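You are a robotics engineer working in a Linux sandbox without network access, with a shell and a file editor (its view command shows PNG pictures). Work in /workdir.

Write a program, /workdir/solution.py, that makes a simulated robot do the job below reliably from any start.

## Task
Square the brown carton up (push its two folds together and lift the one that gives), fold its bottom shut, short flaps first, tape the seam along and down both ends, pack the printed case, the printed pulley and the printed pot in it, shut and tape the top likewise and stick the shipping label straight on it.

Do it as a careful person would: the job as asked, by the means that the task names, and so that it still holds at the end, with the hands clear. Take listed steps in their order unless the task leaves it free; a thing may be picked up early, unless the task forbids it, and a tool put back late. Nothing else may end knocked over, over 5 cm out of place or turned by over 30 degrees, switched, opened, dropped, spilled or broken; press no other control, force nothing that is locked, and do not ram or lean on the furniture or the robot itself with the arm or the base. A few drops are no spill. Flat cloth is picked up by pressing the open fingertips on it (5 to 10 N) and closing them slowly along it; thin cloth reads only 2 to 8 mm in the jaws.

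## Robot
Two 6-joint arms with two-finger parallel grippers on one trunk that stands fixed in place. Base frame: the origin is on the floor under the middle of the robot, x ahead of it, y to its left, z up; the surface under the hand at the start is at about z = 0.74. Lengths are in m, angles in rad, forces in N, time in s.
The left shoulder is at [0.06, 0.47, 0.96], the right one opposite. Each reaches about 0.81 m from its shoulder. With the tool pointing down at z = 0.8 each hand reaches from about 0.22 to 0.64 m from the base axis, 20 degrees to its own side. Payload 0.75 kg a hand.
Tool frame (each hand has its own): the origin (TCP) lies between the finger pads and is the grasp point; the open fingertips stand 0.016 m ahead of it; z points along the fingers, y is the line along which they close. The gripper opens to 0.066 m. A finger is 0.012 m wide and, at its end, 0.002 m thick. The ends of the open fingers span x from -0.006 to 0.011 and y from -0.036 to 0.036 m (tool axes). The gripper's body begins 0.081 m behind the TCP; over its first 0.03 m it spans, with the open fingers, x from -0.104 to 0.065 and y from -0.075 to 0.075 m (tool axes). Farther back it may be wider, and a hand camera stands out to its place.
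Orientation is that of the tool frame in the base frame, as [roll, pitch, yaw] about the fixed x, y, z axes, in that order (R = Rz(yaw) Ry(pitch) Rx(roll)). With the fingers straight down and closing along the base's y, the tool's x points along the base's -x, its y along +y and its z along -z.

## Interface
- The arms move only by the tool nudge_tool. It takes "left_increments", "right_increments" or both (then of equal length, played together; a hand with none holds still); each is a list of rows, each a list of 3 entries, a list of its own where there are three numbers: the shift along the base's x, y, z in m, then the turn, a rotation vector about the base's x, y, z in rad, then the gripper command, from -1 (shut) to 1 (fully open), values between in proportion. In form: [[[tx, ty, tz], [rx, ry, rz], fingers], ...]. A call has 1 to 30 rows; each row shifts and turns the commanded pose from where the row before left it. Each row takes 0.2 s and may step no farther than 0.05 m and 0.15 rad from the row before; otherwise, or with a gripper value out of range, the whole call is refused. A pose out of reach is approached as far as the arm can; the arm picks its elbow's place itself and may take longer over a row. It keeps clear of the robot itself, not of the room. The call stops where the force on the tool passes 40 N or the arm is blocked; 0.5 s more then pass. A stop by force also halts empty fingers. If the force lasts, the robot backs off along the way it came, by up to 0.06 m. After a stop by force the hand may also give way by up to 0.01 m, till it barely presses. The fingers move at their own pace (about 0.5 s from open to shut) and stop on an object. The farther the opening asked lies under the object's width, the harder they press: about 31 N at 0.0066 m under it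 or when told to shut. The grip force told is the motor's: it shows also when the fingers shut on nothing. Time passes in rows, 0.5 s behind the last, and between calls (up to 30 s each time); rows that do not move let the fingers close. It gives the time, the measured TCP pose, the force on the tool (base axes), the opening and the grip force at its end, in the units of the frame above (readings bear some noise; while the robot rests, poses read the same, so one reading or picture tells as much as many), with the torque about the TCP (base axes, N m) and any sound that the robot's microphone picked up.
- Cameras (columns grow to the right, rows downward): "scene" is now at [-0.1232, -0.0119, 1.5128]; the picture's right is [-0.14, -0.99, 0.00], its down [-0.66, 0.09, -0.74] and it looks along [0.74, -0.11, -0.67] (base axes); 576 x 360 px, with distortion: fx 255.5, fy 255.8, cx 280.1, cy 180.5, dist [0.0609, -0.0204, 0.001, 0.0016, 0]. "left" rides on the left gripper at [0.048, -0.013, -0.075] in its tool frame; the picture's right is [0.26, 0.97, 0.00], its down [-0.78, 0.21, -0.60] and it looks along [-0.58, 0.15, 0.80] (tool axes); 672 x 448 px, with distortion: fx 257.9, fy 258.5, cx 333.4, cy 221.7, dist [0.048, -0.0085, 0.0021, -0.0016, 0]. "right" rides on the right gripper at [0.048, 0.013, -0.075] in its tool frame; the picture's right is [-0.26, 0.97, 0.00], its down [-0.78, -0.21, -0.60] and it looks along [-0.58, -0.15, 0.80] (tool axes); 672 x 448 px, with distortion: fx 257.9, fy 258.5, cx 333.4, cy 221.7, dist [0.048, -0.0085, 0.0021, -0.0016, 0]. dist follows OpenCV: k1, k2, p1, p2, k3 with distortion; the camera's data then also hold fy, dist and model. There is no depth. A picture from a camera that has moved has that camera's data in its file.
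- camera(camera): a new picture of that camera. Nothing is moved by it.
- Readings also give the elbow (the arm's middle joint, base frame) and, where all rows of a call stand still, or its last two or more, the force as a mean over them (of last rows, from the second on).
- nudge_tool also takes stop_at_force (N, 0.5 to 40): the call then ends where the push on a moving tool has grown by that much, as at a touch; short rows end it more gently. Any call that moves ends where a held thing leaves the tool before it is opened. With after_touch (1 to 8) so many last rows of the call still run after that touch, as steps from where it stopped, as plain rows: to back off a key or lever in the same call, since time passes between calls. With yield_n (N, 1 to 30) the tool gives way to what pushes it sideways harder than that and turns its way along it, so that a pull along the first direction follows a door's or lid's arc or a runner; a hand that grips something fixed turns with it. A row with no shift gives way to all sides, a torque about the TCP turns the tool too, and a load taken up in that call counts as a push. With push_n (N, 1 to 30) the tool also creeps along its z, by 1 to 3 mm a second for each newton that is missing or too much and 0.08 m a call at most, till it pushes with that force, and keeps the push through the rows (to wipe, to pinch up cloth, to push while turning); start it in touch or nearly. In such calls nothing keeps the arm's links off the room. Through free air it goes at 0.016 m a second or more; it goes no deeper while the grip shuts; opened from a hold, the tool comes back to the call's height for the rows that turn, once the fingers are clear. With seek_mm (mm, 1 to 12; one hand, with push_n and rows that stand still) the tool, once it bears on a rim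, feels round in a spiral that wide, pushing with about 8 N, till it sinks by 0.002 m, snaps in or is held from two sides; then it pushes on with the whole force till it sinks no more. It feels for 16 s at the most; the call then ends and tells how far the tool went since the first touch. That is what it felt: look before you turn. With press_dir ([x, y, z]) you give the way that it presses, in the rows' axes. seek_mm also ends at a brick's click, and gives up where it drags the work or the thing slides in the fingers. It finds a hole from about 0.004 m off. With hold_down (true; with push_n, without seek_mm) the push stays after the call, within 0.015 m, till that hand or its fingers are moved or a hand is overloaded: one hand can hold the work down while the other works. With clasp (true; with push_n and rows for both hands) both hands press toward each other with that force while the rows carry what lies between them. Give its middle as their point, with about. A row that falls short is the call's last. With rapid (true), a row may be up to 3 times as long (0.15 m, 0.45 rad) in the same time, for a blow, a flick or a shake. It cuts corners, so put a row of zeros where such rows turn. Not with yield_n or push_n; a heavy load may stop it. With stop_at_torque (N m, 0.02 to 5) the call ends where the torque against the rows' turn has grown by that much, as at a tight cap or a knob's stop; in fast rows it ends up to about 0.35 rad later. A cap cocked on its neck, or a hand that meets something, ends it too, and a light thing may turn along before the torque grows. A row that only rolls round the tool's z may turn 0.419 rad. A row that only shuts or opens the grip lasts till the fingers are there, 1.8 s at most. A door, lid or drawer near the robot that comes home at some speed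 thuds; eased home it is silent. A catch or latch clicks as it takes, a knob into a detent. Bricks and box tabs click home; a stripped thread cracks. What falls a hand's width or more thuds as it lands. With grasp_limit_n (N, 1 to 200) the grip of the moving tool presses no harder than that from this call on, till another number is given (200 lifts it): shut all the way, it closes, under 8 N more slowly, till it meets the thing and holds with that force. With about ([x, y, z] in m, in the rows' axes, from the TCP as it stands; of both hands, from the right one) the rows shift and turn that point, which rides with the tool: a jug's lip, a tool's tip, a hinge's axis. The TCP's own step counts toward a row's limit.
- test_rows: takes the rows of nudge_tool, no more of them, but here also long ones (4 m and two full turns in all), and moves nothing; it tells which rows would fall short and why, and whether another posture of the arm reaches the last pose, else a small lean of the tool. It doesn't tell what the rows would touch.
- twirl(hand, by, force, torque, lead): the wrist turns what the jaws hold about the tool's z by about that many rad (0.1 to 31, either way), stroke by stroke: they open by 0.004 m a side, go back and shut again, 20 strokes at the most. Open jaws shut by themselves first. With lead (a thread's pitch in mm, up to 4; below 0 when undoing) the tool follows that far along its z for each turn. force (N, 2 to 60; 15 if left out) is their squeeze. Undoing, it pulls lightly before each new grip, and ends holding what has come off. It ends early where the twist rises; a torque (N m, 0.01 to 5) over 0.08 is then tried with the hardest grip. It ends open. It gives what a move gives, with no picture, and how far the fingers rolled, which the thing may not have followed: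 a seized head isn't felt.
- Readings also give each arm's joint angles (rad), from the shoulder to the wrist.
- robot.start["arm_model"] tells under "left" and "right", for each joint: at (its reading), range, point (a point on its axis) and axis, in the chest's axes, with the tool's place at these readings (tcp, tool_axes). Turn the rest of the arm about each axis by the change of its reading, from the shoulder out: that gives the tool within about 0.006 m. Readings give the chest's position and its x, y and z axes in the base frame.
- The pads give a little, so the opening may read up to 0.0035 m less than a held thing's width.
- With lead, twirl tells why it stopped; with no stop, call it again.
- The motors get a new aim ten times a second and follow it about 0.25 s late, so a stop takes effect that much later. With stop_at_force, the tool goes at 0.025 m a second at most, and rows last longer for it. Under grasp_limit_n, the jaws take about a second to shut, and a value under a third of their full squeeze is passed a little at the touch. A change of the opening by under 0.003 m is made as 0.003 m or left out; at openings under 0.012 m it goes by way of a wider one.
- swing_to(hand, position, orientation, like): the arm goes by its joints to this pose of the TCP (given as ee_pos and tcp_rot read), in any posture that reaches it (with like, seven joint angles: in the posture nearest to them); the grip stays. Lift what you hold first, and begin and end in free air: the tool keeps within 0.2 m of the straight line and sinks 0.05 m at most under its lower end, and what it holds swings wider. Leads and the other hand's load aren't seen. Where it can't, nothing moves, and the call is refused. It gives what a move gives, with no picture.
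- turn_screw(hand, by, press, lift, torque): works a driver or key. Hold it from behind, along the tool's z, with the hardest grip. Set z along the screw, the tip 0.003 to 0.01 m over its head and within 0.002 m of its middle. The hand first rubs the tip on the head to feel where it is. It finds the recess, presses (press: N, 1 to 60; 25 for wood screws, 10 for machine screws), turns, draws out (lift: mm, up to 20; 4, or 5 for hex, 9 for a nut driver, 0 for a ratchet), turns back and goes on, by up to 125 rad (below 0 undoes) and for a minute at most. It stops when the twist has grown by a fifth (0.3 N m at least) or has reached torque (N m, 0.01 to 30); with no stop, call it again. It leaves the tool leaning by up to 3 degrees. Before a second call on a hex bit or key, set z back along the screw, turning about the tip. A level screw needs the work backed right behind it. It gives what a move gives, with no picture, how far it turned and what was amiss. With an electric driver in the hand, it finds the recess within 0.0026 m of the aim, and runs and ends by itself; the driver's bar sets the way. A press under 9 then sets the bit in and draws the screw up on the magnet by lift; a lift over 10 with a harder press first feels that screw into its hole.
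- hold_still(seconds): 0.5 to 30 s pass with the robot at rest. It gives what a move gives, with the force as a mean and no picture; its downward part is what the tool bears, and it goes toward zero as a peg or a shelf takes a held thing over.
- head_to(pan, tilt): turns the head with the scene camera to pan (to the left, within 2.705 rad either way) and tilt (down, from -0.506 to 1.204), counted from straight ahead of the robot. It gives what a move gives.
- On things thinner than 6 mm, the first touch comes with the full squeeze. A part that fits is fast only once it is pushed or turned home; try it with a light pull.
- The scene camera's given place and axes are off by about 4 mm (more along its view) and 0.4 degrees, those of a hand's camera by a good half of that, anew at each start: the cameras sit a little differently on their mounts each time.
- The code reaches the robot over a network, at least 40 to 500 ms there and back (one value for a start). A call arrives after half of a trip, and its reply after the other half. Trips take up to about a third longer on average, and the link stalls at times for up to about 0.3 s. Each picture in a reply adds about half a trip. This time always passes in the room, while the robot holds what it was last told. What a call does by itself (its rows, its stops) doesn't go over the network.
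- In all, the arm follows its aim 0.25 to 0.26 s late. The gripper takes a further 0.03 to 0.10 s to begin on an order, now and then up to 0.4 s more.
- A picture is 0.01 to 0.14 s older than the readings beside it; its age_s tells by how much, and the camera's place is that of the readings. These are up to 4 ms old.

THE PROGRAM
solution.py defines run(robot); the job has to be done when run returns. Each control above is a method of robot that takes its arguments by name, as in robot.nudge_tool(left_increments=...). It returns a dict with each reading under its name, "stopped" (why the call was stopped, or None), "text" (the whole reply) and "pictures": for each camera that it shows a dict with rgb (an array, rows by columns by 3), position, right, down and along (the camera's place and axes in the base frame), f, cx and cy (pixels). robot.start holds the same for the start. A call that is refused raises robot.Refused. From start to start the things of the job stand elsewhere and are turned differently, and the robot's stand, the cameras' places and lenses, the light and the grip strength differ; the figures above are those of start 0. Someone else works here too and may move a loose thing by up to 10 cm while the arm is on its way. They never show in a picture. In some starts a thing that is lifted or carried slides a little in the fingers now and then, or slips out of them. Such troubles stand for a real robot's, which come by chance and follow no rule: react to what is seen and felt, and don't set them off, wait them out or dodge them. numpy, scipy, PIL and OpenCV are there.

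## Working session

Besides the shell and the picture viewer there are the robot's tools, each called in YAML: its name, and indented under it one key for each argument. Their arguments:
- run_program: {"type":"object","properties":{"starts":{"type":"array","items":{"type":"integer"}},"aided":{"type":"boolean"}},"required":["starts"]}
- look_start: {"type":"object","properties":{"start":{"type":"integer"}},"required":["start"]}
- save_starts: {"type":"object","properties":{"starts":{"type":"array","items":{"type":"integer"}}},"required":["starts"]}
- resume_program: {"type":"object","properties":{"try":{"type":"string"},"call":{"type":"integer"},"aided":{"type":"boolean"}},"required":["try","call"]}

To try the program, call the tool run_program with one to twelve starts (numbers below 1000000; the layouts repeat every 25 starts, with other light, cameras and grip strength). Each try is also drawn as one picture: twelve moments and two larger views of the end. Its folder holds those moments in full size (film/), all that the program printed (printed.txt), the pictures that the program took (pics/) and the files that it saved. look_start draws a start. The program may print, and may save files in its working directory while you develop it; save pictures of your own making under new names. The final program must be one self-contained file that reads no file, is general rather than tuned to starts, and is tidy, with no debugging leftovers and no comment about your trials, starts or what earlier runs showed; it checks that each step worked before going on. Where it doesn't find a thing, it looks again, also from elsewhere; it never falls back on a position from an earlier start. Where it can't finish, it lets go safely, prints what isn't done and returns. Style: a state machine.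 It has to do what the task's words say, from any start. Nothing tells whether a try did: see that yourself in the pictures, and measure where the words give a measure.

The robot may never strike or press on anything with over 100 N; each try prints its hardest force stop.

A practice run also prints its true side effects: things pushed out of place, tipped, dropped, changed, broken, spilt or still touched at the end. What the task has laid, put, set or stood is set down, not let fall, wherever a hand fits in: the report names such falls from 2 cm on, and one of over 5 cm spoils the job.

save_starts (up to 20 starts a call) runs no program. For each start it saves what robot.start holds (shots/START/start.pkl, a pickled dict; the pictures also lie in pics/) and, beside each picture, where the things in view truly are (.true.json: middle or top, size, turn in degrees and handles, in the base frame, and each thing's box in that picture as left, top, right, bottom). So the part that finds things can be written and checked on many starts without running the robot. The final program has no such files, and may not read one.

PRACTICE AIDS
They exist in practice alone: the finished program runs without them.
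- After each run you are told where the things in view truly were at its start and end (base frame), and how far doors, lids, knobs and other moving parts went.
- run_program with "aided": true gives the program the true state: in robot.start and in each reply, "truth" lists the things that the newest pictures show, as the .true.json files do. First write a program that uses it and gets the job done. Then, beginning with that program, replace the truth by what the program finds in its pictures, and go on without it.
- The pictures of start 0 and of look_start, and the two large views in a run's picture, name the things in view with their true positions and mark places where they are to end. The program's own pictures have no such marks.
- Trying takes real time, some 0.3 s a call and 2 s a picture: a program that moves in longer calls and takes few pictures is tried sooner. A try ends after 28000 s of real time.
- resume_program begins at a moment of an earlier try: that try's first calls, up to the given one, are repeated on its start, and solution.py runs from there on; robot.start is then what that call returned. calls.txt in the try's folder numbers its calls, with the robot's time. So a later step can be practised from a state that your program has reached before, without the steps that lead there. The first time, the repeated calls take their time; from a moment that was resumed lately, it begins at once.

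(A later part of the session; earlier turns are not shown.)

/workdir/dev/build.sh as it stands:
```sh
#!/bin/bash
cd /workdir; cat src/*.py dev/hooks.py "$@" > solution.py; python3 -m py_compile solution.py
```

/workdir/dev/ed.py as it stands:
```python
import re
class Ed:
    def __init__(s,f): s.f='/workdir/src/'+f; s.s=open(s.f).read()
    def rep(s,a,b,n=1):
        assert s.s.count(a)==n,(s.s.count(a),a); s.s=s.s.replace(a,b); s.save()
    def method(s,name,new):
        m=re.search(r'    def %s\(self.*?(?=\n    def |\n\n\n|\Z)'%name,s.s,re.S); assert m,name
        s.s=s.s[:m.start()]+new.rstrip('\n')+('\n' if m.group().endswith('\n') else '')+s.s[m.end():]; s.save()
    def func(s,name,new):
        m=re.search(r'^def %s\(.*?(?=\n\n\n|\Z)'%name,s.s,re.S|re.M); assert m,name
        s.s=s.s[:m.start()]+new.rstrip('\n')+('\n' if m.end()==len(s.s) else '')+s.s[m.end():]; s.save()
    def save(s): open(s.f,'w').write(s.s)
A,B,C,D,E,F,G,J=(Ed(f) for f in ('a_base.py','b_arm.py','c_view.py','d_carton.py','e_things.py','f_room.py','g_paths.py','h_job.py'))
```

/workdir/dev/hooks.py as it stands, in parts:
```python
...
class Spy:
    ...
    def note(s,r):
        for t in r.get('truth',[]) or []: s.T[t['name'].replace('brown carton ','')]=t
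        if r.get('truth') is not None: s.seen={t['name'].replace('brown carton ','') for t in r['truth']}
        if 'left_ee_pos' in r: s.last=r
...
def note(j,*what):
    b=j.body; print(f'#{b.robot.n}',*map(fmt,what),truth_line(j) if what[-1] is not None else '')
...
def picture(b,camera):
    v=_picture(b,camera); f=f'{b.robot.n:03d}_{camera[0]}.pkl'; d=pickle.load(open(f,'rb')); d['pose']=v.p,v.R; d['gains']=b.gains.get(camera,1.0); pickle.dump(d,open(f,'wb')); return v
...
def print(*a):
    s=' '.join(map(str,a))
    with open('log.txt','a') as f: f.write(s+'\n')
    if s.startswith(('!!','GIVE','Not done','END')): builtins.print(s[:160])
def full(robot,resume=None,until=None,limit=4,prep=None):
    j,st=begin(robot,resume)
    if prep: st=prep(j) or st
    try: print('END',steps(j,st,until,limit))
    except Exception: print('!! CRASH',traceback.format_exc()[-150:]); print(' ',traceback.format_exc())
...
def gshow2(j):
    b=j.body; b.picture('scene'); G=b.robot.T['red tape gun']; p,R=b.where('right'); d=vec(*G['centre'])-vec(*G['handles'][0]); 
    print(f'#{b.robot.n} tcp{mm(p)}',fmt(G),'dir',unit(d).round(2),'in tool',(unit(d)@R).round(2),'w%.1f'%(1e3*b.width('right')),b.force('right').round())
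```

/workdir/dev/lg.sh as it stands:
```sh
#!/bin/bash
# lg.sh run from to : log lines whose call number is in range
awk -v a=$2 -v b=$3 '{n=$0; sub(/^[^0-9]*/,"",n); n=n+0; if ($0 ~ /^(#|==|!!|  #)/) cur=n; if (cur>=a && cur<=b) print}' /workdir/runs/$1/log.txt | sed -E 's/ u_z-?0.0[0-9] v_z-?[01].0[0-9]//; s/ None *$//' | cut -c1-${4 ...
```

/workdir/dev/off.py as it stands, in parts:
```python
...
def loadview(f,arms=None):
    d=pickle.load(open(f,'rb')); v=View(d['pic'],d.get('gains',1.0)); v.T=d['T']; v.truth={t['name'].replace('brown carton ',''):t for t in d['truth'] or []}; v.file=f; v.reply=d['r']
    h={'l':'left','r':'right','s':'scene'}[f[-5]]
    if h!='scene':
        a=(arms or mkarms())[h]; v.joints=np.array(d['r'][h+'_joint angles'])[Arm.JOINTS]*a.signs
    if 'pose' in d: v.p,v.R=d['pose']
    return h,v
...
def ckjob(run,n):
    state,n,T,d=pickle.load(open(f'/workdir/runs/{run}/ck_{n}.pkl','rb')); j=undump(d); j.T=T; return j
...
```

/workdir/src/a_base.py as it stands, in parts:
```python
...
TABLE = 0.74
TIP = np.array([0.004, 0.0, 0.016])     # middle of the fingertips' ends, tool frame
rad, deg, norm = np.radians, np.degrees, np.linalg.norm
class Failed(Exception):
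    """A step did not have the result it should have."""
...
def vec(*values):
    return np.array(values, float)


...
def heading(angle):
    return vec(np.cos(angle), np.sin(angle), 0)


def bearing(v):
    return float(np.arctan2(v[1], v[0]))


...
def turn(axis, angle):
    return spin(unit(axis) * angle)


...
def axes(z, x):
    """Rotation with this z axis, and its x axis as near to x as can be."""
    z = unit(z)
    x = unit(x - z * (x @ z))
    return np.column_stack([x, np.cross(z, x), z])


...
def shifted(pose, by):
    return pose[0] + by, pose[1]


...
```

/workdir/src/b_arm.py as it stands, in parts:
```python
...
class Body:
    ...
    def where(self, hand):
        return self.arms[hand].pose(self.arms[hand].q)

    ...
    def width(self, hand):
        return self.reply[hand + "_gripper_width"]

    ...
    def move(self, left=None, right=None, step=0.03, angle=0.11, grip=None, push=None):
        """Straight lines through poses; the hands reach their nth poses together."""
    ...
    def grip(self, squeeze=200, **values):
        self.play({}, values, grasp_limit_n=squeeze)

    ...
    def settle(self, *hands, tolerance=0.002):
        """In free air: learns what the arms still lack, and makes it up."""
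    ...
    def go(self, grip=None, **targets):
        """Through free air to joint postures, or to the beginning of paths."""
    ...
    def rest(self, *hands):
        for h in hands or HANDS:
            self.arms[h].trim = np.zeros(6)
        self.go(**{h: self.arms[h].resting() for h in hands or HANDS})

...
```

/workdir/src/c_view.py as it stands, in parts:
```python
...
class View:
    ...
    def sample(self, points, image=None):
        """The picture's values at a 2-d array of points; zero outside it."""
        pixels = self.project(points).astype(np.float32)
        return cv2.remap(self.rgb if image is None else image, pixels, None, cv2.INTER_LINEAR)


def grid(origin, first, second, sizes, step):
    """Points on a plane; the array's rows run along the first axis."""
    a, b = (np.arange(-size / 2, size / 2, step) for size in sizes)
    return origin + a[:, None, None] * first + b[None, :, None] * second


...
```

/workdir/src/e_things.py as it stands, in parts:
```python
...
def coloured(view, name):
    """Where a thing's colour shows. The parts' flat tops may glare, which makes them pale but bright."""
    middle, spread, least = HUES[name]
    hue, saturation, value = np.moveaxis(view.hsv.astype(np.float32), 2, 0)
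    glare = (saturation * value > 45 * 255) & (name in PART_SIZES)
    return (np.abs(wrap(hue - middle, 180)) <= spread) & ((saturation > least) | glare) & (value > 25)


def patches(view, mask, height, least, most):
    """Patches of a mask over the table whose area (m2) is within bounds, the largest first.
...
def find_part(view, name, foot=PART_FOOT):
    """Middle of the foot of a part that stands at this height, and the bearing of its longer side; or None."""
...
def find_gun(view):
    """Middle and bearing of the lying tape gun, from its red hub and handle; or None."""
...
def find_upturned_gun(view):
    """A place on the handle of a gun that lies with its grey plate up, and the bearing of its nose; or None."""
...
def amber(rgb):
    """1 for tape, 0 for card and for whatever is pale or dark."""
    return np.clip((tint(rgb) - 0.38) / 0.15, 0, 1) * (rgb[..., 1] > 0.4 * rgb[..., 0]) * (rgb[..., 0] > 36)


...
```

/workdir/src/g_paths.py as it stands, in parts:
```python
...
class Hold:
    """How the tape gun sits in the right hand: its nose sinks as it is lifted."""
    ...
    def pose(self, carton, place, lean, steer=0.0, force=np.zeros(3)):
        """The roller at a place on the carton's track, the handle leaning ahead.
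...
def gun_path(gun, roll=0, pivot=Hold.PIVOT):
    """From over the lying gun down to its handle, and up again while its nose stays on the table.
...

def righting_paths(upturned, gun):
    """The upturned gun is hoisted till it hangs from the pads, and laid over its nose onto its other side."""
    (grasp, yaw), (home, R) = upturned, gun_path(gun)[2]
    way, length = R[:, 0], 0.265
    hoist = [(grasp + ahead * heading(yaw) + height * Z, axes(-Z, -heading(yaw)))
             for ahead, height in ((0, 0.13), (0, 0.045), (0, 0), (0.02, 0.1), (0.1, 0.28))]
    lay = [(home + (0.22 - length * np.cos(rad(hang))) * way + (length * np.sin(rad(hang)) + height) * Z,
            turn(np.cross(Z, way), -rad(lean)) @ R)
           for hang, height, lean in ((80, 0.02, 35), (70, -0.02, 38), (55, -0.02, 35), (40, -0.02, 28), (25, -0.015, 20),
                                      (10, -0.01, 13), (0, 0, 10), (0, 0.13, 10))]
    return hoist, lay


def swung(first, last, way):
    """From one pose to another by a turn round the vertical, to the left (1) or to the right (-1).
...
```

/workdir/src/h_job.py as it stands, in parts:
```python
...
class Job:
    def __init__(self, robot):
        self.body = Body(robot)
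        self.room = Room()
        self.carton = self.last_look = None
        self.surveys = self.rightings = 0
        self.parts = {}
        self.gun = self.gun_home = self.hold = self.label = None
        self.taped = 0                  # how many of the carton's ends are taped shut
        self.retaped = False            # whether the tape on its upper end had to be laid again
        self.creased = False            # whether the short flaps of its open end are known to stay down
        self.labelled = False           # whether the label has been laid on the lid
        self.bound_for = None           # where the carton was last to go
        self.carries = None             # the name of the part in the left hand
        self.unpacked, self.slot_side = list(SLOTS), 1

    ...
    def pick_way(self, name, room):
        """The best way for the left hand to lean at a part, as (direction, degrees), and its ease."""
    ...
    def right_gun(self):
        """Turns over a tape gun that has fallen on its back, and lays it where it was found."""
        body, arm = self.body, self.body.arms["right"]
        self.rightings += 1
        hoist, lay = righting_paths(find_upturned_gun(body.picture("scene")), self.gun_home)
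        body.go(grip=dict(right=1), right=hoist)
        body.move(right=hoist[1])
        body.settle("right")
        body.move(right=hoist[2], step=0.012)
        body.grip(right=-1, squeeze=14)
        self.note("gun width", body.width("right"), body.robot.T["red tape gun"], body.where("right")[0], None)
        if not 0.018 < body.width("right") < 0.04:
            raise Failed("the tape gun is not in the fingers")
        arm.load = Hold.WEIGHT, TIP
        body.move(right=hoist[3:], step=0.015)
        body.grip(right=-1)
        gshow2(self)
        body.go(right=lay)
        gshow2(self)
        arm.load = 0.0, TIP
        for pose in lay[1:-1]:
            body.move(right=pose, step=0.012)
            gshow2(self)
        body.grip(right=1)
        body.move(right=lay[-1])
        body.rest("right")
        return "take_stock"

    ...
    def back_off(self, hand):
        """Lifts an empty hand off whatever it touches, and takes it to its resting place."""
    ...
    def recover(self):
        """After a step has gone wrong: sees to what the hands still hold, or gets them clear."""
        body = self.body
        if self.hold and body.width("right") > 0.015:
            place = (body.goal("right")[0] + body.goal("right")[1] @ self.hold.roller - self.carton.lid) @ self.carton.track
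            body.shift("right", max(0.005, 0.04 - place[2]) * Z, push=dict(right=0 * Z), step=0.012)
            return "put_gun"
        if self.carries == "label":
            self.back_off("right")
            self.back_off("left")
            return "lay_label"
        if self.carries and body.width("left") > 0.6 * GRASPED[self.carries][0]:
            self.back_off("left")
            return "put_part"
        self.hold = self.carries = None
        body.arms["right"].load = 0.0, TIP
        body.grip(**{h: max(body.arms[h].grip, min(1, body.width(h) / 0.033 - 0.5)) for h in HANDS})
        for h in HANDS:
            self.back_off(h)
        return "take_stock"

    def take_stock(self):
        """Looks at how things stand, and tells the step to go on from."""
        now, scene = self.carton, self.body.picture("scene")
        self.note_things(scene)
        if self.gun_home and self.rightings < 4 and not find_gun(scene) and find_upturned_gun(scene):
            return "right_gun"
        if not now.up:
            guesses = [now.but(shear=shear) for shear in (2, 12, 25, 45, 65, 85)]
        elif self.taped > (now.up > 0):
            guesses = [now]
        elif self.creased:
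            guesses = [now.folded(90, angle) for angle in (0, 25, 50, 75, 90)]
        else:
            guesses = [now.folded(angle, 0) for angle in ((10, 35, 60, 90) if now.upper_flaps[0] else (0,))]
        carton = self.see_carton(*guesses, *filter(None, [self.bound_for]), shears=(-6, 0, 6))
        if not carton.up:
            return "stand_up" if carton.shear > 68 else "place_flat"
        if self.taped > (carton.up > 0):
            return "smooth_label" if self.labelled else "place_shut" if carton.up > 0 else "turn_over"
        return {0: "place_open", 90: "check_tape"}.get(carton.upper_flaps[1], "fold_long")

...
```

```bash
cd /workdir; cat runs/140_start53/log.txt | cut -c1-200
```

```text
#218 top goal[-423 -249 -112] read[-427 -250 -106] true[-433 -248 -105] lean54 side61 yaw18 piv53 C[ 6 -5]y-0 snap M0.46 w21.9
#220 low goal[-423 -249 -157] read[-428 -248 -147] true[-432 -246 -152] lean53 side61 yaw20 piv54 C[ 6 -5]y-0 snap M0.28 w21.9
#222 low goal[-416 -256 -215] read[-422 -256 -208] true[-440 -234 -155] lean67 side73 yaw13 piv36 C[ 6 -5]y-0 snap M0.06 w21.7
#224 low goal[-408 -263 -261] read[-410 -266 -258] true[-440 -234 -152] lean80 side83 yaw5 piv20 C[ 6 -5]y-0 snap M-0.29 w21.9
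#226 down goal[-403 -267 -289] read[-403 -271 -289] true[-439 -235 -152] lean88 side89 yaw1 piv11 C[ 6 -5]y-0 snap M-0.01 w21.9
== #228 t=364 check_tape
#233 see C[370 -61]y-33s88 0.474  T:[365 -65 866] y-34 s90 u_z0.00 v_z-1.00 B?/91/90/?
#233 see C[370 -61]y-34s88 0.475  T:[365 -65 866] y-34 s90 u_z0.00 v_z-1.00 B?/91/90/?
#234 feeder [ 629 -273  815] 1.56 None 
#234 tape [13 14 13 15 13 14] 0.163 21 [15 14 14 13 13 13]  T:[365 -65 866] y-34 s90 u_z0.00 v_z-1.00 B?/91/90/?
== #234 t=377 turn_over
END turn_over
```

```bash
cd /workdir; cat > /tmp/x.py <<'E'
def prep(j):
    b=j.body; j.back_off('left'); top=gun_path(j.gun_home,j.roll_side,j.hold.pivot)[-1]
    b.move(right=swung(shifted(top,0.03*Z+0.02*X), j.hold.pose(j.carton, (-0.12, 0, 0.06), 10), j.roll_side)[::-1])
    b.grip(right=1); j.hold=None
    return 'recover'
def run(robot): full(robot,('137_start53',212),'turn_over',limit=1,prep=prep)
E
dev/build.sh /tmp/x.py
```

```text
(no output)
```

resume_program:
  try: "runs/137_start53"
  call: 212
  aided: true

```text
start 53: the program ran to its end; ended at 384 s after 20 calls; force stops 0; side effects: none; picture: runs/141_start53/film.png
truly, at the start (base frame, m): brown carton middle [0.469, 0.002, 0.742], turned -108.0 degrees; printed case middle [0.505, 0.244, 0.763], turned 46.0 degrees; brown carton inside top [0.426, 0.015, 0.818], turned -108.0 degrees; printed pulley middle [0.444, 0.317, 0.764], turned 40.0 degrees; printed pot middle [0.383, 0.389, 0.769], turned 40.0 degrees; shipping label middle [0.625, -0.279, 0.815], turned -83.0 degrees; parts board middle [0.444, 0.317, 0.744], turned 40.0 degrees; brown carton back bottom flap middle [0.338, -0.114, 0.751], turned to 0.0 degrees (shut 90.0, open 0.0); brown carton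 front bottom flap middle [0.384, 0.029, 0.742], turned to 0.0 degrees (shut 90.0, open 0.0); brown carton back wall middle [0.423, -0.141, 0.751], turned to 178.0 degrees (shut 90.0, open 0.0); brown carton left bottom flap middle [0.398, 0.061, 0.748], turned to 0.0 degrees (shut 90.0, open 0.0); brown carton left wall middle [0.479, 0.035, 0.748], turned to 2.0 degrees (shut 90.0, open 0.0); brown carton back top flap middle [0.507, -0.168, 0.751], turned to 0.0 degrees (shut 90.0, open 0.0); brown carton front top flap middle [0.553, -0.026, 0.742], turned to 0.0 degrees (shut 90.0, open 0.0); brown carton left top flap middle [0.56, 0.009, 0.748], turned to 0.0 degrees (shut 90.0, open 0.0)
truly, at the end (base frame, m): brown carton middle [0.32, -0.127, 0.866], turned -33.0 degrees; printed case middle [0.505, 0.244, 0.763], turned 46.0 degrees; brown carton inside top [0.362, -0.063, 0.911], turned -33.0 degrees; printed pulley middle [0.444, 0.317, 0.764], turned 40.0 degrees; printed pot middle [0.383, 0.389, 0.769], turned 40.0 degrees; shipping label middle [0.625, -0.279, 0.815], turned -83.0 degrees; red tape gun middle [0.342, -0.552, 0.785], turned 17.0 degrees; brown carton front bottom flap middle [0.341, -0.095, 0.917], turned to 90.3 degrees (shut 90.0, open 0.0); brown carton right bottom flap middle [0.428, -0.104, 0.912], turned to 91.3 degrees (shut 90.0, open 0.0)
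truly, parts that move: brown carton back bottom flap turns from 90 (shut) to 0 (open) degrees: 0 at the start, 0 to 90.4 on the way, 90.3 at the end; brown carton front bottom flap turns from 90 (shut) to 0 (open) degrees: 0 at the start, 0 to 90.3 on the way, 90.3 at the end; brown carton back wall turns from 90 (shut) to 0 (open) degrees: 178 at the start, 92.5 to 178 on the way, 92.5 at the end; brown carton left bottom flap turns from 90 (shut) to 0 (open) degrees: 0 at the start, 0 to 91.1 on the way, 91.1 at the end; brown carton left wall turns from 90 (shut) to 0 (open) degrees: 2 at the start, 2 to 87.5 on the way, 87.5 at the end; brown carton back top flap turns from 90 (shut) to 0 (open) degrees: 0 at the start, 0 to 2.2 on the way, 2 at the end; brown carton front top flap turns from 90 (shut) to 0 (open) degrees: 0 at the start, 0 to 1.1 on the way, 1.1 at the end; brown carton left top flap turns from 90 (shut) to 0 (open) degrees: 0 at the start, 0 to 0 on the way, 0 at the end
END turn_over
```

```bash
cd /workdir; cat runs/141_start53/log.txt | cut -c1-200
```

```text
== #225 t=368 take_stock
#226 feeder [ 629 -273  815] 1.58 None 
#227 see C[370 -61]y-33s86 0.492 
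#227 see C[370 -61]y-33s86 0.497 
== #227 t=368 check_tape
#231 see C[371 -61]y-33s86 0.491  T:[365 -65 866] y-34 s90 u_z0.00 v_z-1.00 B?/91/90/?
#231 see C[370 -61]y-33s86 0.492  T:[365 -65 866] y-34 s90 u_z0.00 v_z-1.00 B?/91/90/?
#232 feeder [ 629 -273  815] 1.58 None 
#232 tape [14 13 13 14 14 15] 0.165 21 [16 14 14 14 13 13]  T:[365 -65 866] y-34 s90 u_z0.00 v_z-1.00 B?/91/90/?
== #232 t=381 turn_over
END turn_over
```

```bash
cd /workdir; cat > /tmp/a.py <<'E'
exec(open('/workdir/dev/off.py').read())
from PIL import Image
h,v=loadview('/workdir/runs/141_start53/226_s.pkl'); print(v.truth.get('red tape gun'),find_gun(v),find_upturned_gun(v))
Image.fromarray(cv2.resize(v.rgb[140:360,300:576],None,fx=2,fy=2,interpolation=cv2.INTER_CUBIC)).save('/tmp/v.png')
E
OMP_NUM_THREADS=1 python3 /tmp/a.py
```

```text
{'name': 'red tape gun', 'centre': [0.342, -0.552, 0.785], 'size': [0.307, 0.125, 0.058], 'yaw': 17.0, 'tilt': 90, 'foot_top_z': [0.662, 0.909], 'handles': [[0.255, -0.578, 0.76]]} None None
```

View /tmp/v.png

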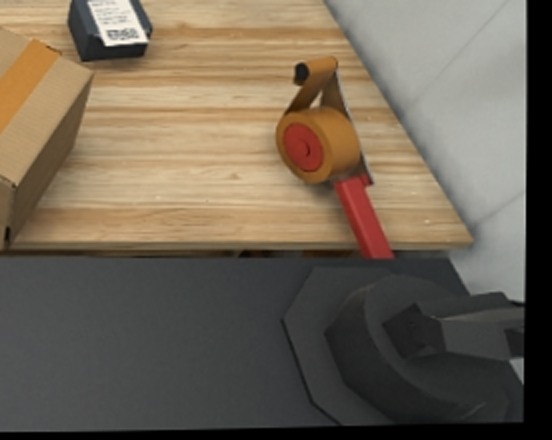

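```bash
cd /workdir; python3 - <<'E'
exec(open('/workdir/dev/ed.py').read())
E.func('find_upturned_gun','''def find_fallen_gun(view):
    """A place on the handle of a gun that lies any way up, and the bearing of its nose; or None."""
    for points in patches(view, coloured(view, "gun"), TABLE + 0.03, 0.0012, 0.005):
        spread, lines = np.linalg.eigh(np.cov(points.T))
        for way in (lines[:, -1], -lines[:, -1]) if np.sqrt(spread[-1]) > 0.022 else ():
            neck = points.mean(0) + np.percentile((points - points.mean(0)) @ way, 98) * way
            roll = grid(neck + 0.07 * way + 0.02 * Z, way, np.cross(Z, way), (0.1, 0.15), 0.004)
            if amber(view.sample(roll)).mean() > 0.06:
                return neck - 0.07 * way - 0.005 * Z, bearing(way)
    return None
''')
G.rep("def righting_paths(upturned, gun):","def righting_paths(fallen, gun):")
G.rep("The upturned gun is","The fallen gun is")
G.rep("= upturned, gun_path","= fallen, gun_path")
J.rep("find_upturned_gun(body","find_fallen_gun(body")
J.rep("if self.gun_home and self.rightings < 4 and not find_gun(scene) and find_upturned_gun(scene):","if self.rightings and not find_gun(scene) and find_fallen_gun(scene):")
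J.rep("self.rightings += 1","self.rightings -= 1")
J.rep("self.surveys = self.rightings = 0\n","self.surveys = 0\n        self.rightings = 0              # how often a fallen tape gun may still be turned over\n")
J.rep("has fallen on its back, and","has fallen the wrong way up, and")
J.rep('''        self.hold = self.carries = None
''','''        if self.hold:
            self.rightings = 5
        self.hold = self.carries = None
''')
E
cat > /tmp/x.py <<'E'
def prep(j): j.rightings=5
def run(robot): full(robot,('141_start53',225),'check_tape',limit=2,prep=prep)
E
dev/build.sh /tmp/x.py
```

```text
(no output)
```

resume_program:
  try: "runs/141_start53"
  call: 225
  aided: true

```text
start 53: the program ran to its end; ended at 482 s after 73 calls; force stops 1, the hardest at 44 N; side effects: none; picture: runs/142_start53/film.png
truly, at the start (base frame, m): brown carton middle [0.469, 0.002, 0.742], turned -108.0 degrees; printed case middle [0.505, 0.244, 0.763], turned 46.0 degrees; brown carton inside top [0.426, 0.015, 0.818], turned -108.0 degrees; printed pulley middle [0.444, 0.317, 0.764], turned 40.0 degrees; printed pot middle [0.383, 0.389, 0.769], turned 40.0 degrees; shipping label middle [0.625, -0.279, 0.815], turned -83.0 degrees; parts board middle [0.444, 0.317, 0.744], turned 40.0 degrees; brown carton back bottom flap middle [0.338, -0.114, 0.751], turned to 0.0 degrees (shut 90.0, open 0.0); brown carton front bottom flap middle [0.384, 0.029, 0.742], turned to 0.0 degrees (shut 90.0, open 0.0); brown carton back wall middle [0.423, -0.141, 0.751], turned to 178.0 degrees (shut 90.0, open 0.0); brown carton left bottom flap middle [0.398, 0.061, 0.748], turned to 0.0 degrees (shut 90.0, open 0.0); brown carton left wall middle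 [0.479, 0.035, 0.748], turned to 2.0 degrees (shut 90.0, open 0.0); brown carton back top flap middle [0.507, -0.168, 0.751], turned to 0.0 degrees (shut 90.0, open 0.0); brown carton front top flap middle [0.553, -0.026, 0.742], turned to 0.0 degrees (shut 90.0, open 0.0); brown carton left top flap middle [0.56, 0.009, 0.748], turned to 0.0 degrees (shut 90.0, open 0.0)
truly, at the end (base frame, m): brown carton middle [0.32, -0.127, 0.866], turned -33.0 degrees; printed case middle [0.505, 0.244, 0.763], turned 46.0 degrees; brown carton inside top [0.362, -0.063, 0.911], turned -33.0 degrees; printed pulley middle [0.444, 0.317, 0.764], turned 40.0 degrees; printed pot middle [0.383, 0.389, 0.769], turned 40.0 degrees; shipping label middle [0.625, -0.279, 0.815], turned -83.0 degrees; red tape gun middle [0.464, -0.491, 0.789], turned 10.0 degrees; brown carton front bottom flap middle [0.341, -0.095, 0.917], turned to 90.3 degrees (shut 90.0, open 0.0); brown carton right bottom flap middle [0.428, -0.104, 0.912], turned to 91.3 degrees (shut 90.0, open 0.0); parts board middle [0.444, 0.317, 0.744], turned 40.0 degrees
truly, parts that move: brown carton back bottom flap turns from 90 (shut) to 0 (open) degrees: 0 at the start, 0 to 90.4 on the way, 90.3 at the end; brown carton front bottom flap turns from 90 (shut) to 0 (open) degrees: 0 at the start, 0 to 90.3 on the way, 90.3 at the end; brown carton back wall turns from 90 (shut) to 0 (open) degrees: 178 at the start, 92.5 to 178 on the way, 92.5 at the end; brown carton left bottom flap turns from 90 (shut) to 0 (open) degrees: 0 at the start, 0 to 0 on the way, 0 at the end; brown carton left wall turns from 90 (shut) to 0 (open) degrees: 2 at the start, 2 to 87.5 on the way, 87.5 at the end; brown carton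 back top flap turns from 90 (shut) to 0 (open) degrees: 0 at the start, 0 to 2.2 on the way, 2 at the end; brown carton front top flap turns from 90 (shut) to 0 (open) degrees: 0 at the start, 0 to 1.1 on the way, 1.1 at the end; brown carton left top flap turns from 90 (shut) to 0 (open) degrees: 0 at the start, 0 to 0 on the way, 0 at the end
!! FAILED 261 right_gun an arm was stopped: stopped in row 4 (right hand): the force on the tool passed its limit at 44 N (the readings are from after the stop)
END check_tape
```

```bash
cd /workdir; cat runs/142_start53/log.txt | cut -c1-200
```

```text
#226 feeder [ 629 -273  815] 1.56 None 
== #226 t=368 right_gun
#234 gun width 0.0391 T[ 341 -552  785]y7t90 [ 268 -563  763] None 
#237 tcp[ 368 -580 1044] T[ 372 -583  945]y-10t90 dir [ 0.11 -0.02 -0.99] in tool [-0.1  -0.01  0.99] w33.8 [-8.  2. -8.]
#239 tcp[ 567 -472 1052] T[ 604 -466  961]y10t90 dir [ 0.44  0.07 -0.89] in tool [-0.16  0.    0.99] w33.8 [-11.   0.  -7.]
#241 tcp[ 521 -478  992] T[ 557 -472  902]y10t90 dir [ 0.44  0.08 -0.89] in tool [-0.19 -0.01  0.98] w33.8 [13.  0. -3.]
#243 tcp[ 465 -488  978] T[ 521 -480  899]y9t90 dir [ 0.66  0.1  -0.74] in tool [ 0.08 -0.    1.  ] w33.9 [ 5. -1.  4.]
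#245 tcp[ 413 -498  921] T[ 492 -485  872]y9t90 dir [ 0.91  0.16 -0.39] in tool [0.62 0.   0.78] w33.8 [ 9. -0. -2.]
#247 tcp[ 375 -503  863] T[ 462 -489  839]y9t90 dir [ 0.98  0.16 -0.1 ] in tool [0.9  0.01 0.44] w33.9 [1. 0. 4.]
#249 tcp[ 355 -507  801] T[ 441 -493  802]y9t90 dir [0.97 0.16 0.18] in tool [1.   0.01 0.05] w33.9 [ 2. -0.  5.]
#251 tcp[ 357 -509  774] T[ 441 -495  786]y9t90 dir [0.94 0.16 0.29] in tool [ 1.    0.01 -0.09] w33.8 [-12.   1.  28.]
== #254 t=416 take_stock
#255 feeder [ 629 -273  815] 1.56 None 
== #255 t=416 right_gun
  #261>> stopped in row 4 (right hand): the force on the tool passed its limit at 44 N (the readings are from after the stop); the commanded pose is now the measured one
!! FAILED 261 right_gun an arm was stopped: stopped in row 4 (right hand): the force on the tool passed its limit at 44 N (the readings are from after the stop); the commanded pose is now the measured
== #261 t=424 recover
== #270 t=436 take_stock
#271 feeder [ 629 -273  815] 1.56 None 
== #271 t=436 right_gun
#276 gun width 0.0347 T[ 451 -486  786]y6t90 [ 357 -495  763] None 
#279 tcp[ 460 -488 1045] T[ 447 -490  923]y-178t90 dir [-0.02  0.   -1.  ] in tool [ 0.02 -0.    1.  ] w33.8 [-12.   0. -10.]
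#281 tcp[ 568 -469 1050] T[ 608 -463  938]y10t90 dir [ 0.33  0.05 -0.94] in tool [-0.27  0.01  0.96] w33.9 [ 2. -1.  1.]
#283 tcp[ 522 -478  989] T[ 560 -472  876]y10t90 dir [ 0.33  0.05 -0.94] in tool [-0.31  0.01  0.95] w33.9 [13. -1. -3.]
#285 tcp[ 463 -486  964] T[ 499 -481  851]y9t90 dir [ 0.32  0.05 -0.95] in tool [-0.28  0.    0.96] w33.9 [10. -1. -1.]
#287 tcp[ 416 -497  927] T[ 478 -486  826]y10t90 dir [ 0.55  0.09 -0.83] in tool [ 0.08 -0.    1.  ] w33.9 [5. 0. 6.]
#289 tcp[ 377 -503  864] T[ 477 -487  811]y9t90 dir [ 0.91  0.15 -0.39] in tool [0.73 0.01 0.69] w33.9 [ 1. -1.  8.]
#291 tcp[ 355 -507  802] T[ 464 -490  796]y9t90 dir [0.99 0.16 0.03] in tool [0.98 0.01 0.2 ] w33.9 [ 1. -1.  6.]
#293 tcp[ 359 -508  775] T[ 464 -491  789]y10t90 dir [0.97 0.16 0.18] in tool [1.   0.02 0.02] w34.0 [-14.   2.  28.]
== #296 t=481 take_stock
#297 feeder [ 629 -273  815] 1.56 None 
#298 see C[371 -61]y-33s86 0.489 
#298 see C[370 -61]y-33s86 0.492 
== #298 t=481 check_tape
END check_tape
```

```bash
cd /workdir; python3 - <<'E'
exec(open('/workdir/dev/ed.py').read())
G.func('righting_paths','''def hoisting_path(grasp, yaw):
    """Down to the handle of the fallen gun, and up till that hangs from the pads."""
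    return [(grasp + ahead * heading(yaw) + height * Z, axes(-Z, -heading(yaw)))
            for ahead, height in ((0, 0.13), (0, 0.045), (0, 0), (0.02, 0.1), (0.1, 0.28))]


def righting_path(gun, on_edge):
    """The hanging gun is laid over its nose onto its other side; if it stood on edge, aslant, so that it topples."""
    home, R = gun_path(gun)[2]
    way, length = R[:, 0], 0.265
    return [(home + (0.22 - length * np.cos(rad(hang))) * way + (length * np.sin(rad(hang)) + height + 0.025 * on_edge) * Z,
             turn(way, rad(45) * on_edge * (hang < 30)) @ turn(np.cross(Z, way), -rad(lean)) @ R)
            for hang, height, lean in ((80, 0.01, 35), (70, -0.02, 38), (55, -0.02, 35), (40, -0.02, 28),
                                       (22, -0.015, 20), (0, 0.002, 10), (0, 0.13, 10))]
''')
J.method('right_gun','''    def right_gun(self):
        """Turns over a tape gun that has fallen the wrong way up, and lays it where it was found."""
        body, arm = self.body, self.body.arms["right"]
        self.rightings -= 1
        path = hoisting_path(*find_fallen_gun(body.picture("scene")))
        body.go(grip=dict(right=1), right=path)
        body.move(right=path[1])
        body.settle("right")
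        body.move(right=path[2], step=0.01)
        body.grip(right=-1, squeeze=14)
        self.note("gun width", body.width("right"), body.robot.T["red tape gun"], body.where("right")[0], None)
        if body.width("right") < 0.018:
            raise Failed("the tape gun is not in the fingers")
        arm.load = Hold.WEIGHT, TIP
        body.move(right=path[3:], step=0.015)
        body.grip(right=-1)
        path = righting_path(self.gun_home, body.width("right") > 0.028)
        body.go(right=path)
        gshow2(self)
        arm.load = 0.0, TIP
        body.move(right=path[1:-1], step=0.012)
        gshow2(self)
        body.grip(right=1)
        body.move(right=path[-1])
        body.rest("right")
        gshow2(self)
        return "take_stock"
''')
E
dev/build.sh /tmp/x.py
```

```text
(no output)
```

resume_program:
  try: "runs/141_start53"
  call: 225
  aided: true

```text
start 53: the program ran to its end; ended at 458 s after 43 calls; force stops 0; side effects: none; picture: runs/143_start53/film.png
truly, at the start (base frame, m): brown carton middle [0.469, 0.002, 0.742], turned -108.0 degrees; printed case middle [0.505, 0.244, 0.763], turned 46.0 degrees; brown carton inside top [0.426, 0.015, 0.818], turned -108.0 degrees; printed pulley middle [0.444, 0.317, 0.764], turned 40.0 degrees; printed pot middle [0.383, 0.389, 0.769], turned 40.0 degrees; shipping label middle [0.625, -0.279, 0.815], turned -83.0 degrees; parts board middle [0.444, 0.317, 0.744], turned 40.0 degrees; brown carton back bottom flap middle [0.338, -0.114, 0.751], turned to 0.0 degrees (shut 90.0, open 0.0); brown carton front bottom flap middle [0.384, 0.029, 0.742], turned to 0.0 degrees (shut 90.0, open 0.0); brown carton back wall middle [0.423, -0.141, 0.751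], turned to 178.0 degrees (shut 90.0, open 0.0); brown carton left bottom flap middle [0.398, 0.061, 0.748], turned to 0.0 degrees (shut 90.0, open 0.0); brown carton left wall middle [0.479, 0.035, 0.748], turned to 2.0 degrees (shut 90.0, open 0.0); brown carton back top flap middle [0.507, -0.168, 0.751], turned to 0.0 degrees (shut 90.0, open 0.0); brown carton front top flap middle [0.553, -0.026, 0.742], turned to 0.0 degrees (shut 90.0, open 0.0); brown carton left top flap middle [0.56, 0.009, 0.748], turned to 0.0 degrees (shut 90.0, open 0.0)
truly, at the end (base frame, m): brown carton middle [0.32, -0.127, 0.866], turned -33.0 degrees; printed case middle [0.505, 0.244, 0.763], turned 46.0 degrees; brown carton inside top [0.362, -0.063, 0.911], turned -33.0 degrees; printed pulley middle [0.444, 0.317, 0.764], turned 40.0 degrees; printed pot middle [0.383, 0.389, 0.769], turned 40.0 degrees; shipping label middle [0.625, -0.279, 0.815], turned -83.0 degrees; red tape gun middle [0.46, -0.474, 0.769], turned 9.0 degrees; brown carton front bottom flap middle [0.341, -0.095, 0.917], turned to 90.3 degrees (shut 90.0, open 0.0); brown carton right bottom flap middle [0.428, -0.104, 0.912], turned to 91.3 degrees (shut 90.0, open 0.0)
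truly, parts that move: brown carton back bottom flap turns from 90 (shut) to 0 (open) degrees: 0 at the start, 0 to 0 on the way, 0 at the end; brown carton front bottom flap turns from 90 (shut) to 0 (open) degrees: 0 at the start, 0 to 90.3 on the way, 90.3 at the end; brown carton back wall turns from 90 (shut) to 0 (open) degrees: 178 at the start, 178 to 178 on the way, 178 at the end; brown carton left bottom flap turns from 90 (shut) to 0 (open) degrees: 0 at the start, 0 to 0 on the way, 0 at the end; brown carton left wall turns from 90 (shut) to 0 (open) degrees: 2 at the start, 2 to 2 on the way, 2 at the end; brown carton back top flap turns from 90 (shut) to 0 (open) degrees: 0 at the start, 0 to 0 on the way, 0 at the end; brown carton front top flap turns from 90 (shut) to 0 (open) degrees: 0 at the start, 0 to 1.1 on the way, 1.1 at the end; brown carton left top flap turns from 90 (shut) to 0 (open) degrees: 0 at the start, 0 to 0 on the way, 0 at the end
END check_tape
```

```bash
cd /workdir; cat runs/143_start53/log.txt | cut -c1-200
```

```text
#226 feeder [ 629 -273  815] 1.56 None 
== #226 t=368 right_gun
#234 gun width 0.0389 T[ 342 -553  785]y6t90 [ 267 -563  763] None 
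#238 tcp[ 567 -472 1067] T[ 602 -467  974]y10t90 dir [ 0.43  0.07 -0.9 ] in tool [-0.17  0.    0.99] w33.8 [-12.  -0.  -7.]
#241 tcp[ 350 -506  792] T[ 437 -491  795]y10t134 dir [0.99 0.04 0.16] in tool [ 1.    0.   -0.02] w33.9 [-5.  3.  3.]
#246 tcp[ 325 -448 1162] T[ 433 -509  767]y5t176 dir [ 0.99 -0.11  0.06] in tool [-0.92 -0.11  0.37] w65.8 [ 2. -1. -5.]
== #246 t=413 take_stock
#247 feeder [ 629 -273  815] 1.58 None 
== #247 t=413 right_gun
#255 gun width 0.0221 T[ 433 -506  767]y-1t176 [ 334 -485  762] None 
#259 tcp[ 568 -473 1043] T[ 606 -451  929]y8t66 dir [ 0.37  0.24 -0.9 ] in tool [-0.2  -0.18  0.96] w21.7 [ 1. -0.  1.]
#262 tcp[ 356 -509  776] T[ 462 -474  773]y9t6 dir [0.94 0.34 0.11] in tool [ 0.98 -0.18  0.1 ] w21.5 [-14.   2.  26.]
#266 tcp[ 328 -449 1160] T[ 460 -474  769]y9t0 dir [0.94 0.34 0.  ] in tool [-0.85  0.34  0.39] w66.0 [-5. -2. -8.]
== #266 t=456 take_stock
#267 feeder [ 629 -273  815] 1.56 None 
#268 see C[370 -61]y-33s86 0.493 
#268 see C[370 -61]y-33s86 0.496 
== #268 t=456 check_tape
END check_tape
```

```bash
cd /workdir; sed -i 's/(0, 0.002, 10), (0, 0.13, 10))\]/(0, 0.008, 10), (0, 0.13, 10))]/' src/g_paths.py; dev/lg.sh 137_start90 270 352 170; echo; dev/lg.sh 137_start115 555 660 190 | grep -v feeder\ \\[
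```

```text
#270 0 span0.166 c[387 -13 971] y-71 uz1.00 wz0.01 s89 l:[39 15 87][-26  35  86]F[  1 -10  17] r:[-26   4 -79][ 35  33 -79]F[  3  -9 -21]
#272 4 span0.166 c[393 -14 971] y166 uz0.72 wz-0.03 s89 l:[37 17 87][-28  37  87]F[-3 -2 16] r:[-24   5 -79][ 37  34 -79]F[ -4 -11 -16]
#274 8 span0.166 c[397 -14 979] y166 uz0.01 wz-0.07 s89 l:[35 18 87][-30  38  87]F[-14  -1  16] r:[-24   7 -79][ 37  36 -79]F[-8 -7 -8]
#276 12 span0.167 c[460  65 874] y166 uz0.01 wz-0.06 s89 l:[36 17 87][-29  37  87]F[ 8  6 17] r:[-24   5 -80][ 38  35 -79]F[ 10   2 -29]
#278 12 span0.167 c[462  67 810] y166 uz0.01 wz-0.06 s89 l:[36 17 87][-29  37  88]F[ 7  6 16] r:[-23   6 -79][ 38  35 -79]F[ 10   4 -26]
#280 12 span0.166 c[463  67 796] y166 uz-0.00 wz-0.05 s89 l:[36 16 87][-29  37  88]F[10 10 16] r:[-23   7 -79][ 38  36 -79]F[  9   7 -28]
#284 see C[461  71]y-16s88 0.555 
== #284 t=459 place_open
#284 goal C[440 110]y-16s88 1 
#288 check 0.952  T:[456  65 792] y165 s89 B100/98/91/91
#296 see C[440 106]y-17s92 0.522  T:[436 102 793] y164 s90
== #296 t=479 seek_part
== #297 t=479 pick_part
== #297 t=479 draw_part
== #304 t=496 seek_part
== #305 t=496 pick_part
#305 pick (array([ 0.934, -0.358,  0.   ]), 25) 1
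#311 case [-12 -14   0] 76.3 (array([ 0.934, -0.358,  0.   ]), 25) [0.628, 0.215, 0.763] 67
#313 case [-5 -3  0] 70.3 (array([-0.237, -0.971,  0.   ]), 25) [0.628, 0.215, 0.763] 67
!! FAILED 313 pick_part the left arm cannot follow its path
== #313 t=507 recover
== #320 t=519 take_stock
#321 feeder [ 704 -210  815] 1.5
#322 see C[440 106]y-17s92 0.524  T:[436 102 793] y164 s90
== #322 t=519 place_open
#322 goal C[440 106]y-17s92 1  T:[436 102 793] y164 s90
== #322 t=519 seek_part
== #323 t=519 pick_part
#323 pick (array([ 0.923, -0.385,  0.   ]), 25) 1
#327 case [-12 -14   0] 75.3 (array([ 0.923, -0.385,  0.   ]), 25) [0.628, 0.215, 0.763] 67
#332 case [-5 -4  0] 69.6 (array([-0.254, -0.967,  0.   ]), 25) [0.628, 0.215, 0.763] 67
!! FAILED 332 pick_part the left arm cannot follow its path
== #332 t=533 recover
== #339 t=545 take_stock
#340 feeder [ 704 -210  815] 1.52
#341 see C[440 106]y-17s92 0.53  T:[436 102 793] y164 s90
== #341 t=545 place_open
#341 goal C[440 106]y-17s92 1  T:[436 102 793] y164 s90
== #341 t=545 seek_part
== #342 t=545 pick_part
#342 pick (array([ 0.936, -0.353,  0.   ]), 25) 1
#347 case [-11 -14   0] 76.9 (array([ 0.936, -0.353,  0.   ]), 25) [0.628, 0.215, 0.763] 67
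#350 case [-6 -4  0] 69.5 (array([-0.227, -0.974,  0.   ]), 25) [0.628, 0.215, 0.763] 67
!! FAILED 350 pick_part the left arm cannot follow its path
== #350 t=558 recover

#556 see C[443 -92]y-34s90 0.44 
#556 see C[443 -94]y-34s90 0.441 
#557 tape [10  9  7  7  7  7] 0.166 20 [13 13 12 13 13 13] 
== #557 t=822 place_shut
#557 goal C[440 -60]y-34s90 ((25, -1), 42) 
#563 check 0.902  T:[448 -96 792] y148 s89 T95/95/90/91
#568 see C[442 -62]y-33s90 0.446 
#568 see C[442 -62]y-33s90 0.446 
== #568 t=840 take_label
#571 label [ 704 -211  815] 0 0.691 0.914 T[ 704 -215  815]y-90t0
#578 again [ 90 303   0] 0.795
!! FAILED 578 take_label the feeder has been moved
== #578 t=860 recover
== #587 t=875 take_stock
#589 see C[441 -62]y-33s88 0.444 
#589 see C[441 -62]y-33s88 0.444 
== #589 t=875 place_shut
#589 goal C[441 -62]y-33s88 ((25, -1), 42) 
== #589 t=875 take_label
#592 label [ 704 -211  815] 1 0.623 0.934 T[ 704 -215  815]y-90t0
#598 again [ 90 303   0] 0.79
!! FAILED 598 take_label the feeder has been moved
== #598 t=896 recover
== #607 t=911 take_stock
#609 see C[441 -62]y-33s88 0.444 
#609 see C[441 -62]y-33s88 0.444 
== #609 t=911 place_shut
#609 goal C[441 -62]y-33s88 ((25, -1), 42) 
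== #609 t=911 take_label
#612 label [ 705 -211  815] 0 0.593 0.935 T[ 704 -215  815]y-90t0
#618 again [ 90 303   0] 0.794
!! FAILED 618 take_label the feeder has been moved
== #618 t=931 recover
== #627 t=946 take_stock
#629 see C[441 -62]y-33s88 0.446 
#629 see C[441 -62]y-33s88 0.446 
== #629 t=946 place_shut
#629 goal C[441 -62]y-33s88 ((25, -1), 42) 
== #629 t=946 take_label
#632 label [ 706 -211  815] 0 0.758 0.935 T[ 704 -215  815]y-90t0
#640 again [ 90 303   0] 0.794
!! FAILED 640 take_label the feeder has been moved
== #640 t=968 recover
== #649 t=984 take_stock
#651 see C[441 -62]y-33s88 0.443 
#651 see C[441 -62]y-33s88 0.443 
== #651 t=984 place_shut
#651 goal C[441 -62]y-33s88 ((15, 1), 18) 
== #651 t=984 take_label
#654 label [ 706 -212  815] -1 0.639 0.93 T[ 704 -215  815]y-90t0
#659 again [0 0 0] 0.883
```

```bash
cd /workdir; cat > /tmp/a.py <<'E'
exec(open('/workdir/dev/off.py').read())
from PIL import Image
ims=[]
for run,fs in (('137_start90',('297_s','305_s')),('137_start115',None)):
    if not fs:
        import re
        L=open(f'/workdir/runs/{run}/log.txt').read(); print(re.findall(r'== #\d+ t=\d+ (?:draw|seek|pick)_part',L)); fs=('578_s',)
    for f in fs:
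        h,v=loadview(f'/workdir/runs/{run}/{f}.pkl'); print(f,[(k,t['centre'],t['yaw']) for k,t in v.T.items() if 'printed' in k or 'board' in k],find_part(v,'case'))
        ims.append(cv2.resize(v.rgb[100:290,120:420],None,fx=2,fy=2,interpolation=cv2.INTER_CUBIC))
Image.fromarray(np.hstack(ims)).save('/tmp/v.png')
j=ckjob('137_start90',305)
for p in ((0.628,0.215),(0.61,0.22),(0.6,0.24),(0.58,0.24)):
    o=[]
    for y in (90,67,55,45,30,0,-20):
        j.parts['case']=vec(*p,0.749),rad(y); o.append(j.pick_way('case',j.room)[1])
    print(p,np.array(o))
E
OMP_NUM_THREADS=1 python3 /tmp/a.py; dev/lg.sh 137_start115 290 345 170 | grep -v span
```

```text
297_s [('printed case', [0.69, 0.215, 0.763], 67.0), ('printed pulley', [0.607, 0.261, 0.764], 61.0), ('printed pot', [0.524, 0.308, 0.769], 61.0), ('parts board', [0.607, 0.261, 0.744], 61.0)] (array([0.7 , 0.23, 0.75]), 1.0162122377769236)
305_s [('printed case', [0.628, 0.215, 0.763], 67.0), ('printed pulley', [0.593, 0.266, 0.764], 53.0), ('printed pot', [0.524, 0.308, 0.769], 61.0), ('parts board', [0.607, 0.261, 0.744], 61.0)] (array([0.64, 0.24, 0.75]), 2.7752714521478175)
['== #308 t=460 seek_part', '== #309 t=460 pick_part', '== #309 t=460 draw_part', '== #318 t=478 seek_part', '== #319 t=478 pick_part', '== #319 t=478 draw_part', '== #325 t=493 seek_part', '== #326 t=493 pick_part', '== #350 t=537 seek_part', '== #351 t=537 pick_part', '== #376 t=572 seek_part', '== #377 t=572 pick_part']
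578_s [('printed case', [0.472, -0.073, 0.758], -122.0), ('printed pulley', [0.409, -0.114, 0.761], -49.0), ('printed pot', [0.451, -0.142, 0.766], -94.0), ('parts board', [0.607, 0.261, 0.744], 61.0)] None
(0.628, 0.215) [-0.56 -2.96 -2.05 -1.11 -1.26 -0.22  0.82]
(0.61, 0.22) [ 0.33 -2.07 -1.21 -0.28 -0.72 -1.81 -0.79]
(0.6, 0.24) [ 0.76 -1.39 -0.28  0.   -0.2  -1.24 -1.8 ]
(0.58, 0.24) [-0.52 -0.46  0.2   0.78  1.    0.14 -0.89]
#295 see C[446  68]y-22s92 0.54  T:[443  67 792] y161 s90
== #295 t=440 place_open
#295 goal C[440  90]y-22s92 1  T:[443  67 792] y161 s90
#300 check 0.961  T:[444  65 792] y160 s89 B95/93/91/90
#308 see C[438  78]y-27s88 0.538  T:[433  77 793] y155 s90
== #308 t=460 place_open
#308 goal C[438  78]y-27s88 0.977  T:[433  77 793] y155 s90
== #308 t=460 seek_part
== #309 t=460 pick_part
== #309 t=460 draw_part
== #318 t=478 seek_part
== #319 t=478 pick_part
== #319 t=478 draw_part
== #325 t=493 seek_part
== #326 t=493 pick_part
#326 pick (array([ 0.032, -0.999,  0.   ]), 25) -0.567
#330 case [-20  -9   0] 64.1 (array([ 0.032, -0.999,  0.   ]), 25) [0.568, 0.227, 0.763] 66
#332 case [ 0 -1  0] 65.6 (array([-0.437, -0.899,  0.   ]), 25) [0.568, 0.227, 0.763] 66
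#334 width 0.0492
== #336 t=507 put_part
#337 see C[439  78]y-27s88 0.564  T:[434  75 792] y155 s89 B95/?/?/90
#342 check 0.901  T:[434  75 792] y155 s89 B95/?/91/90
#343 0.0492 [ 3 -1  6]  T:[434  73 793] y155 s89 B95/93/90/90
== #345 t=525 check_part
```

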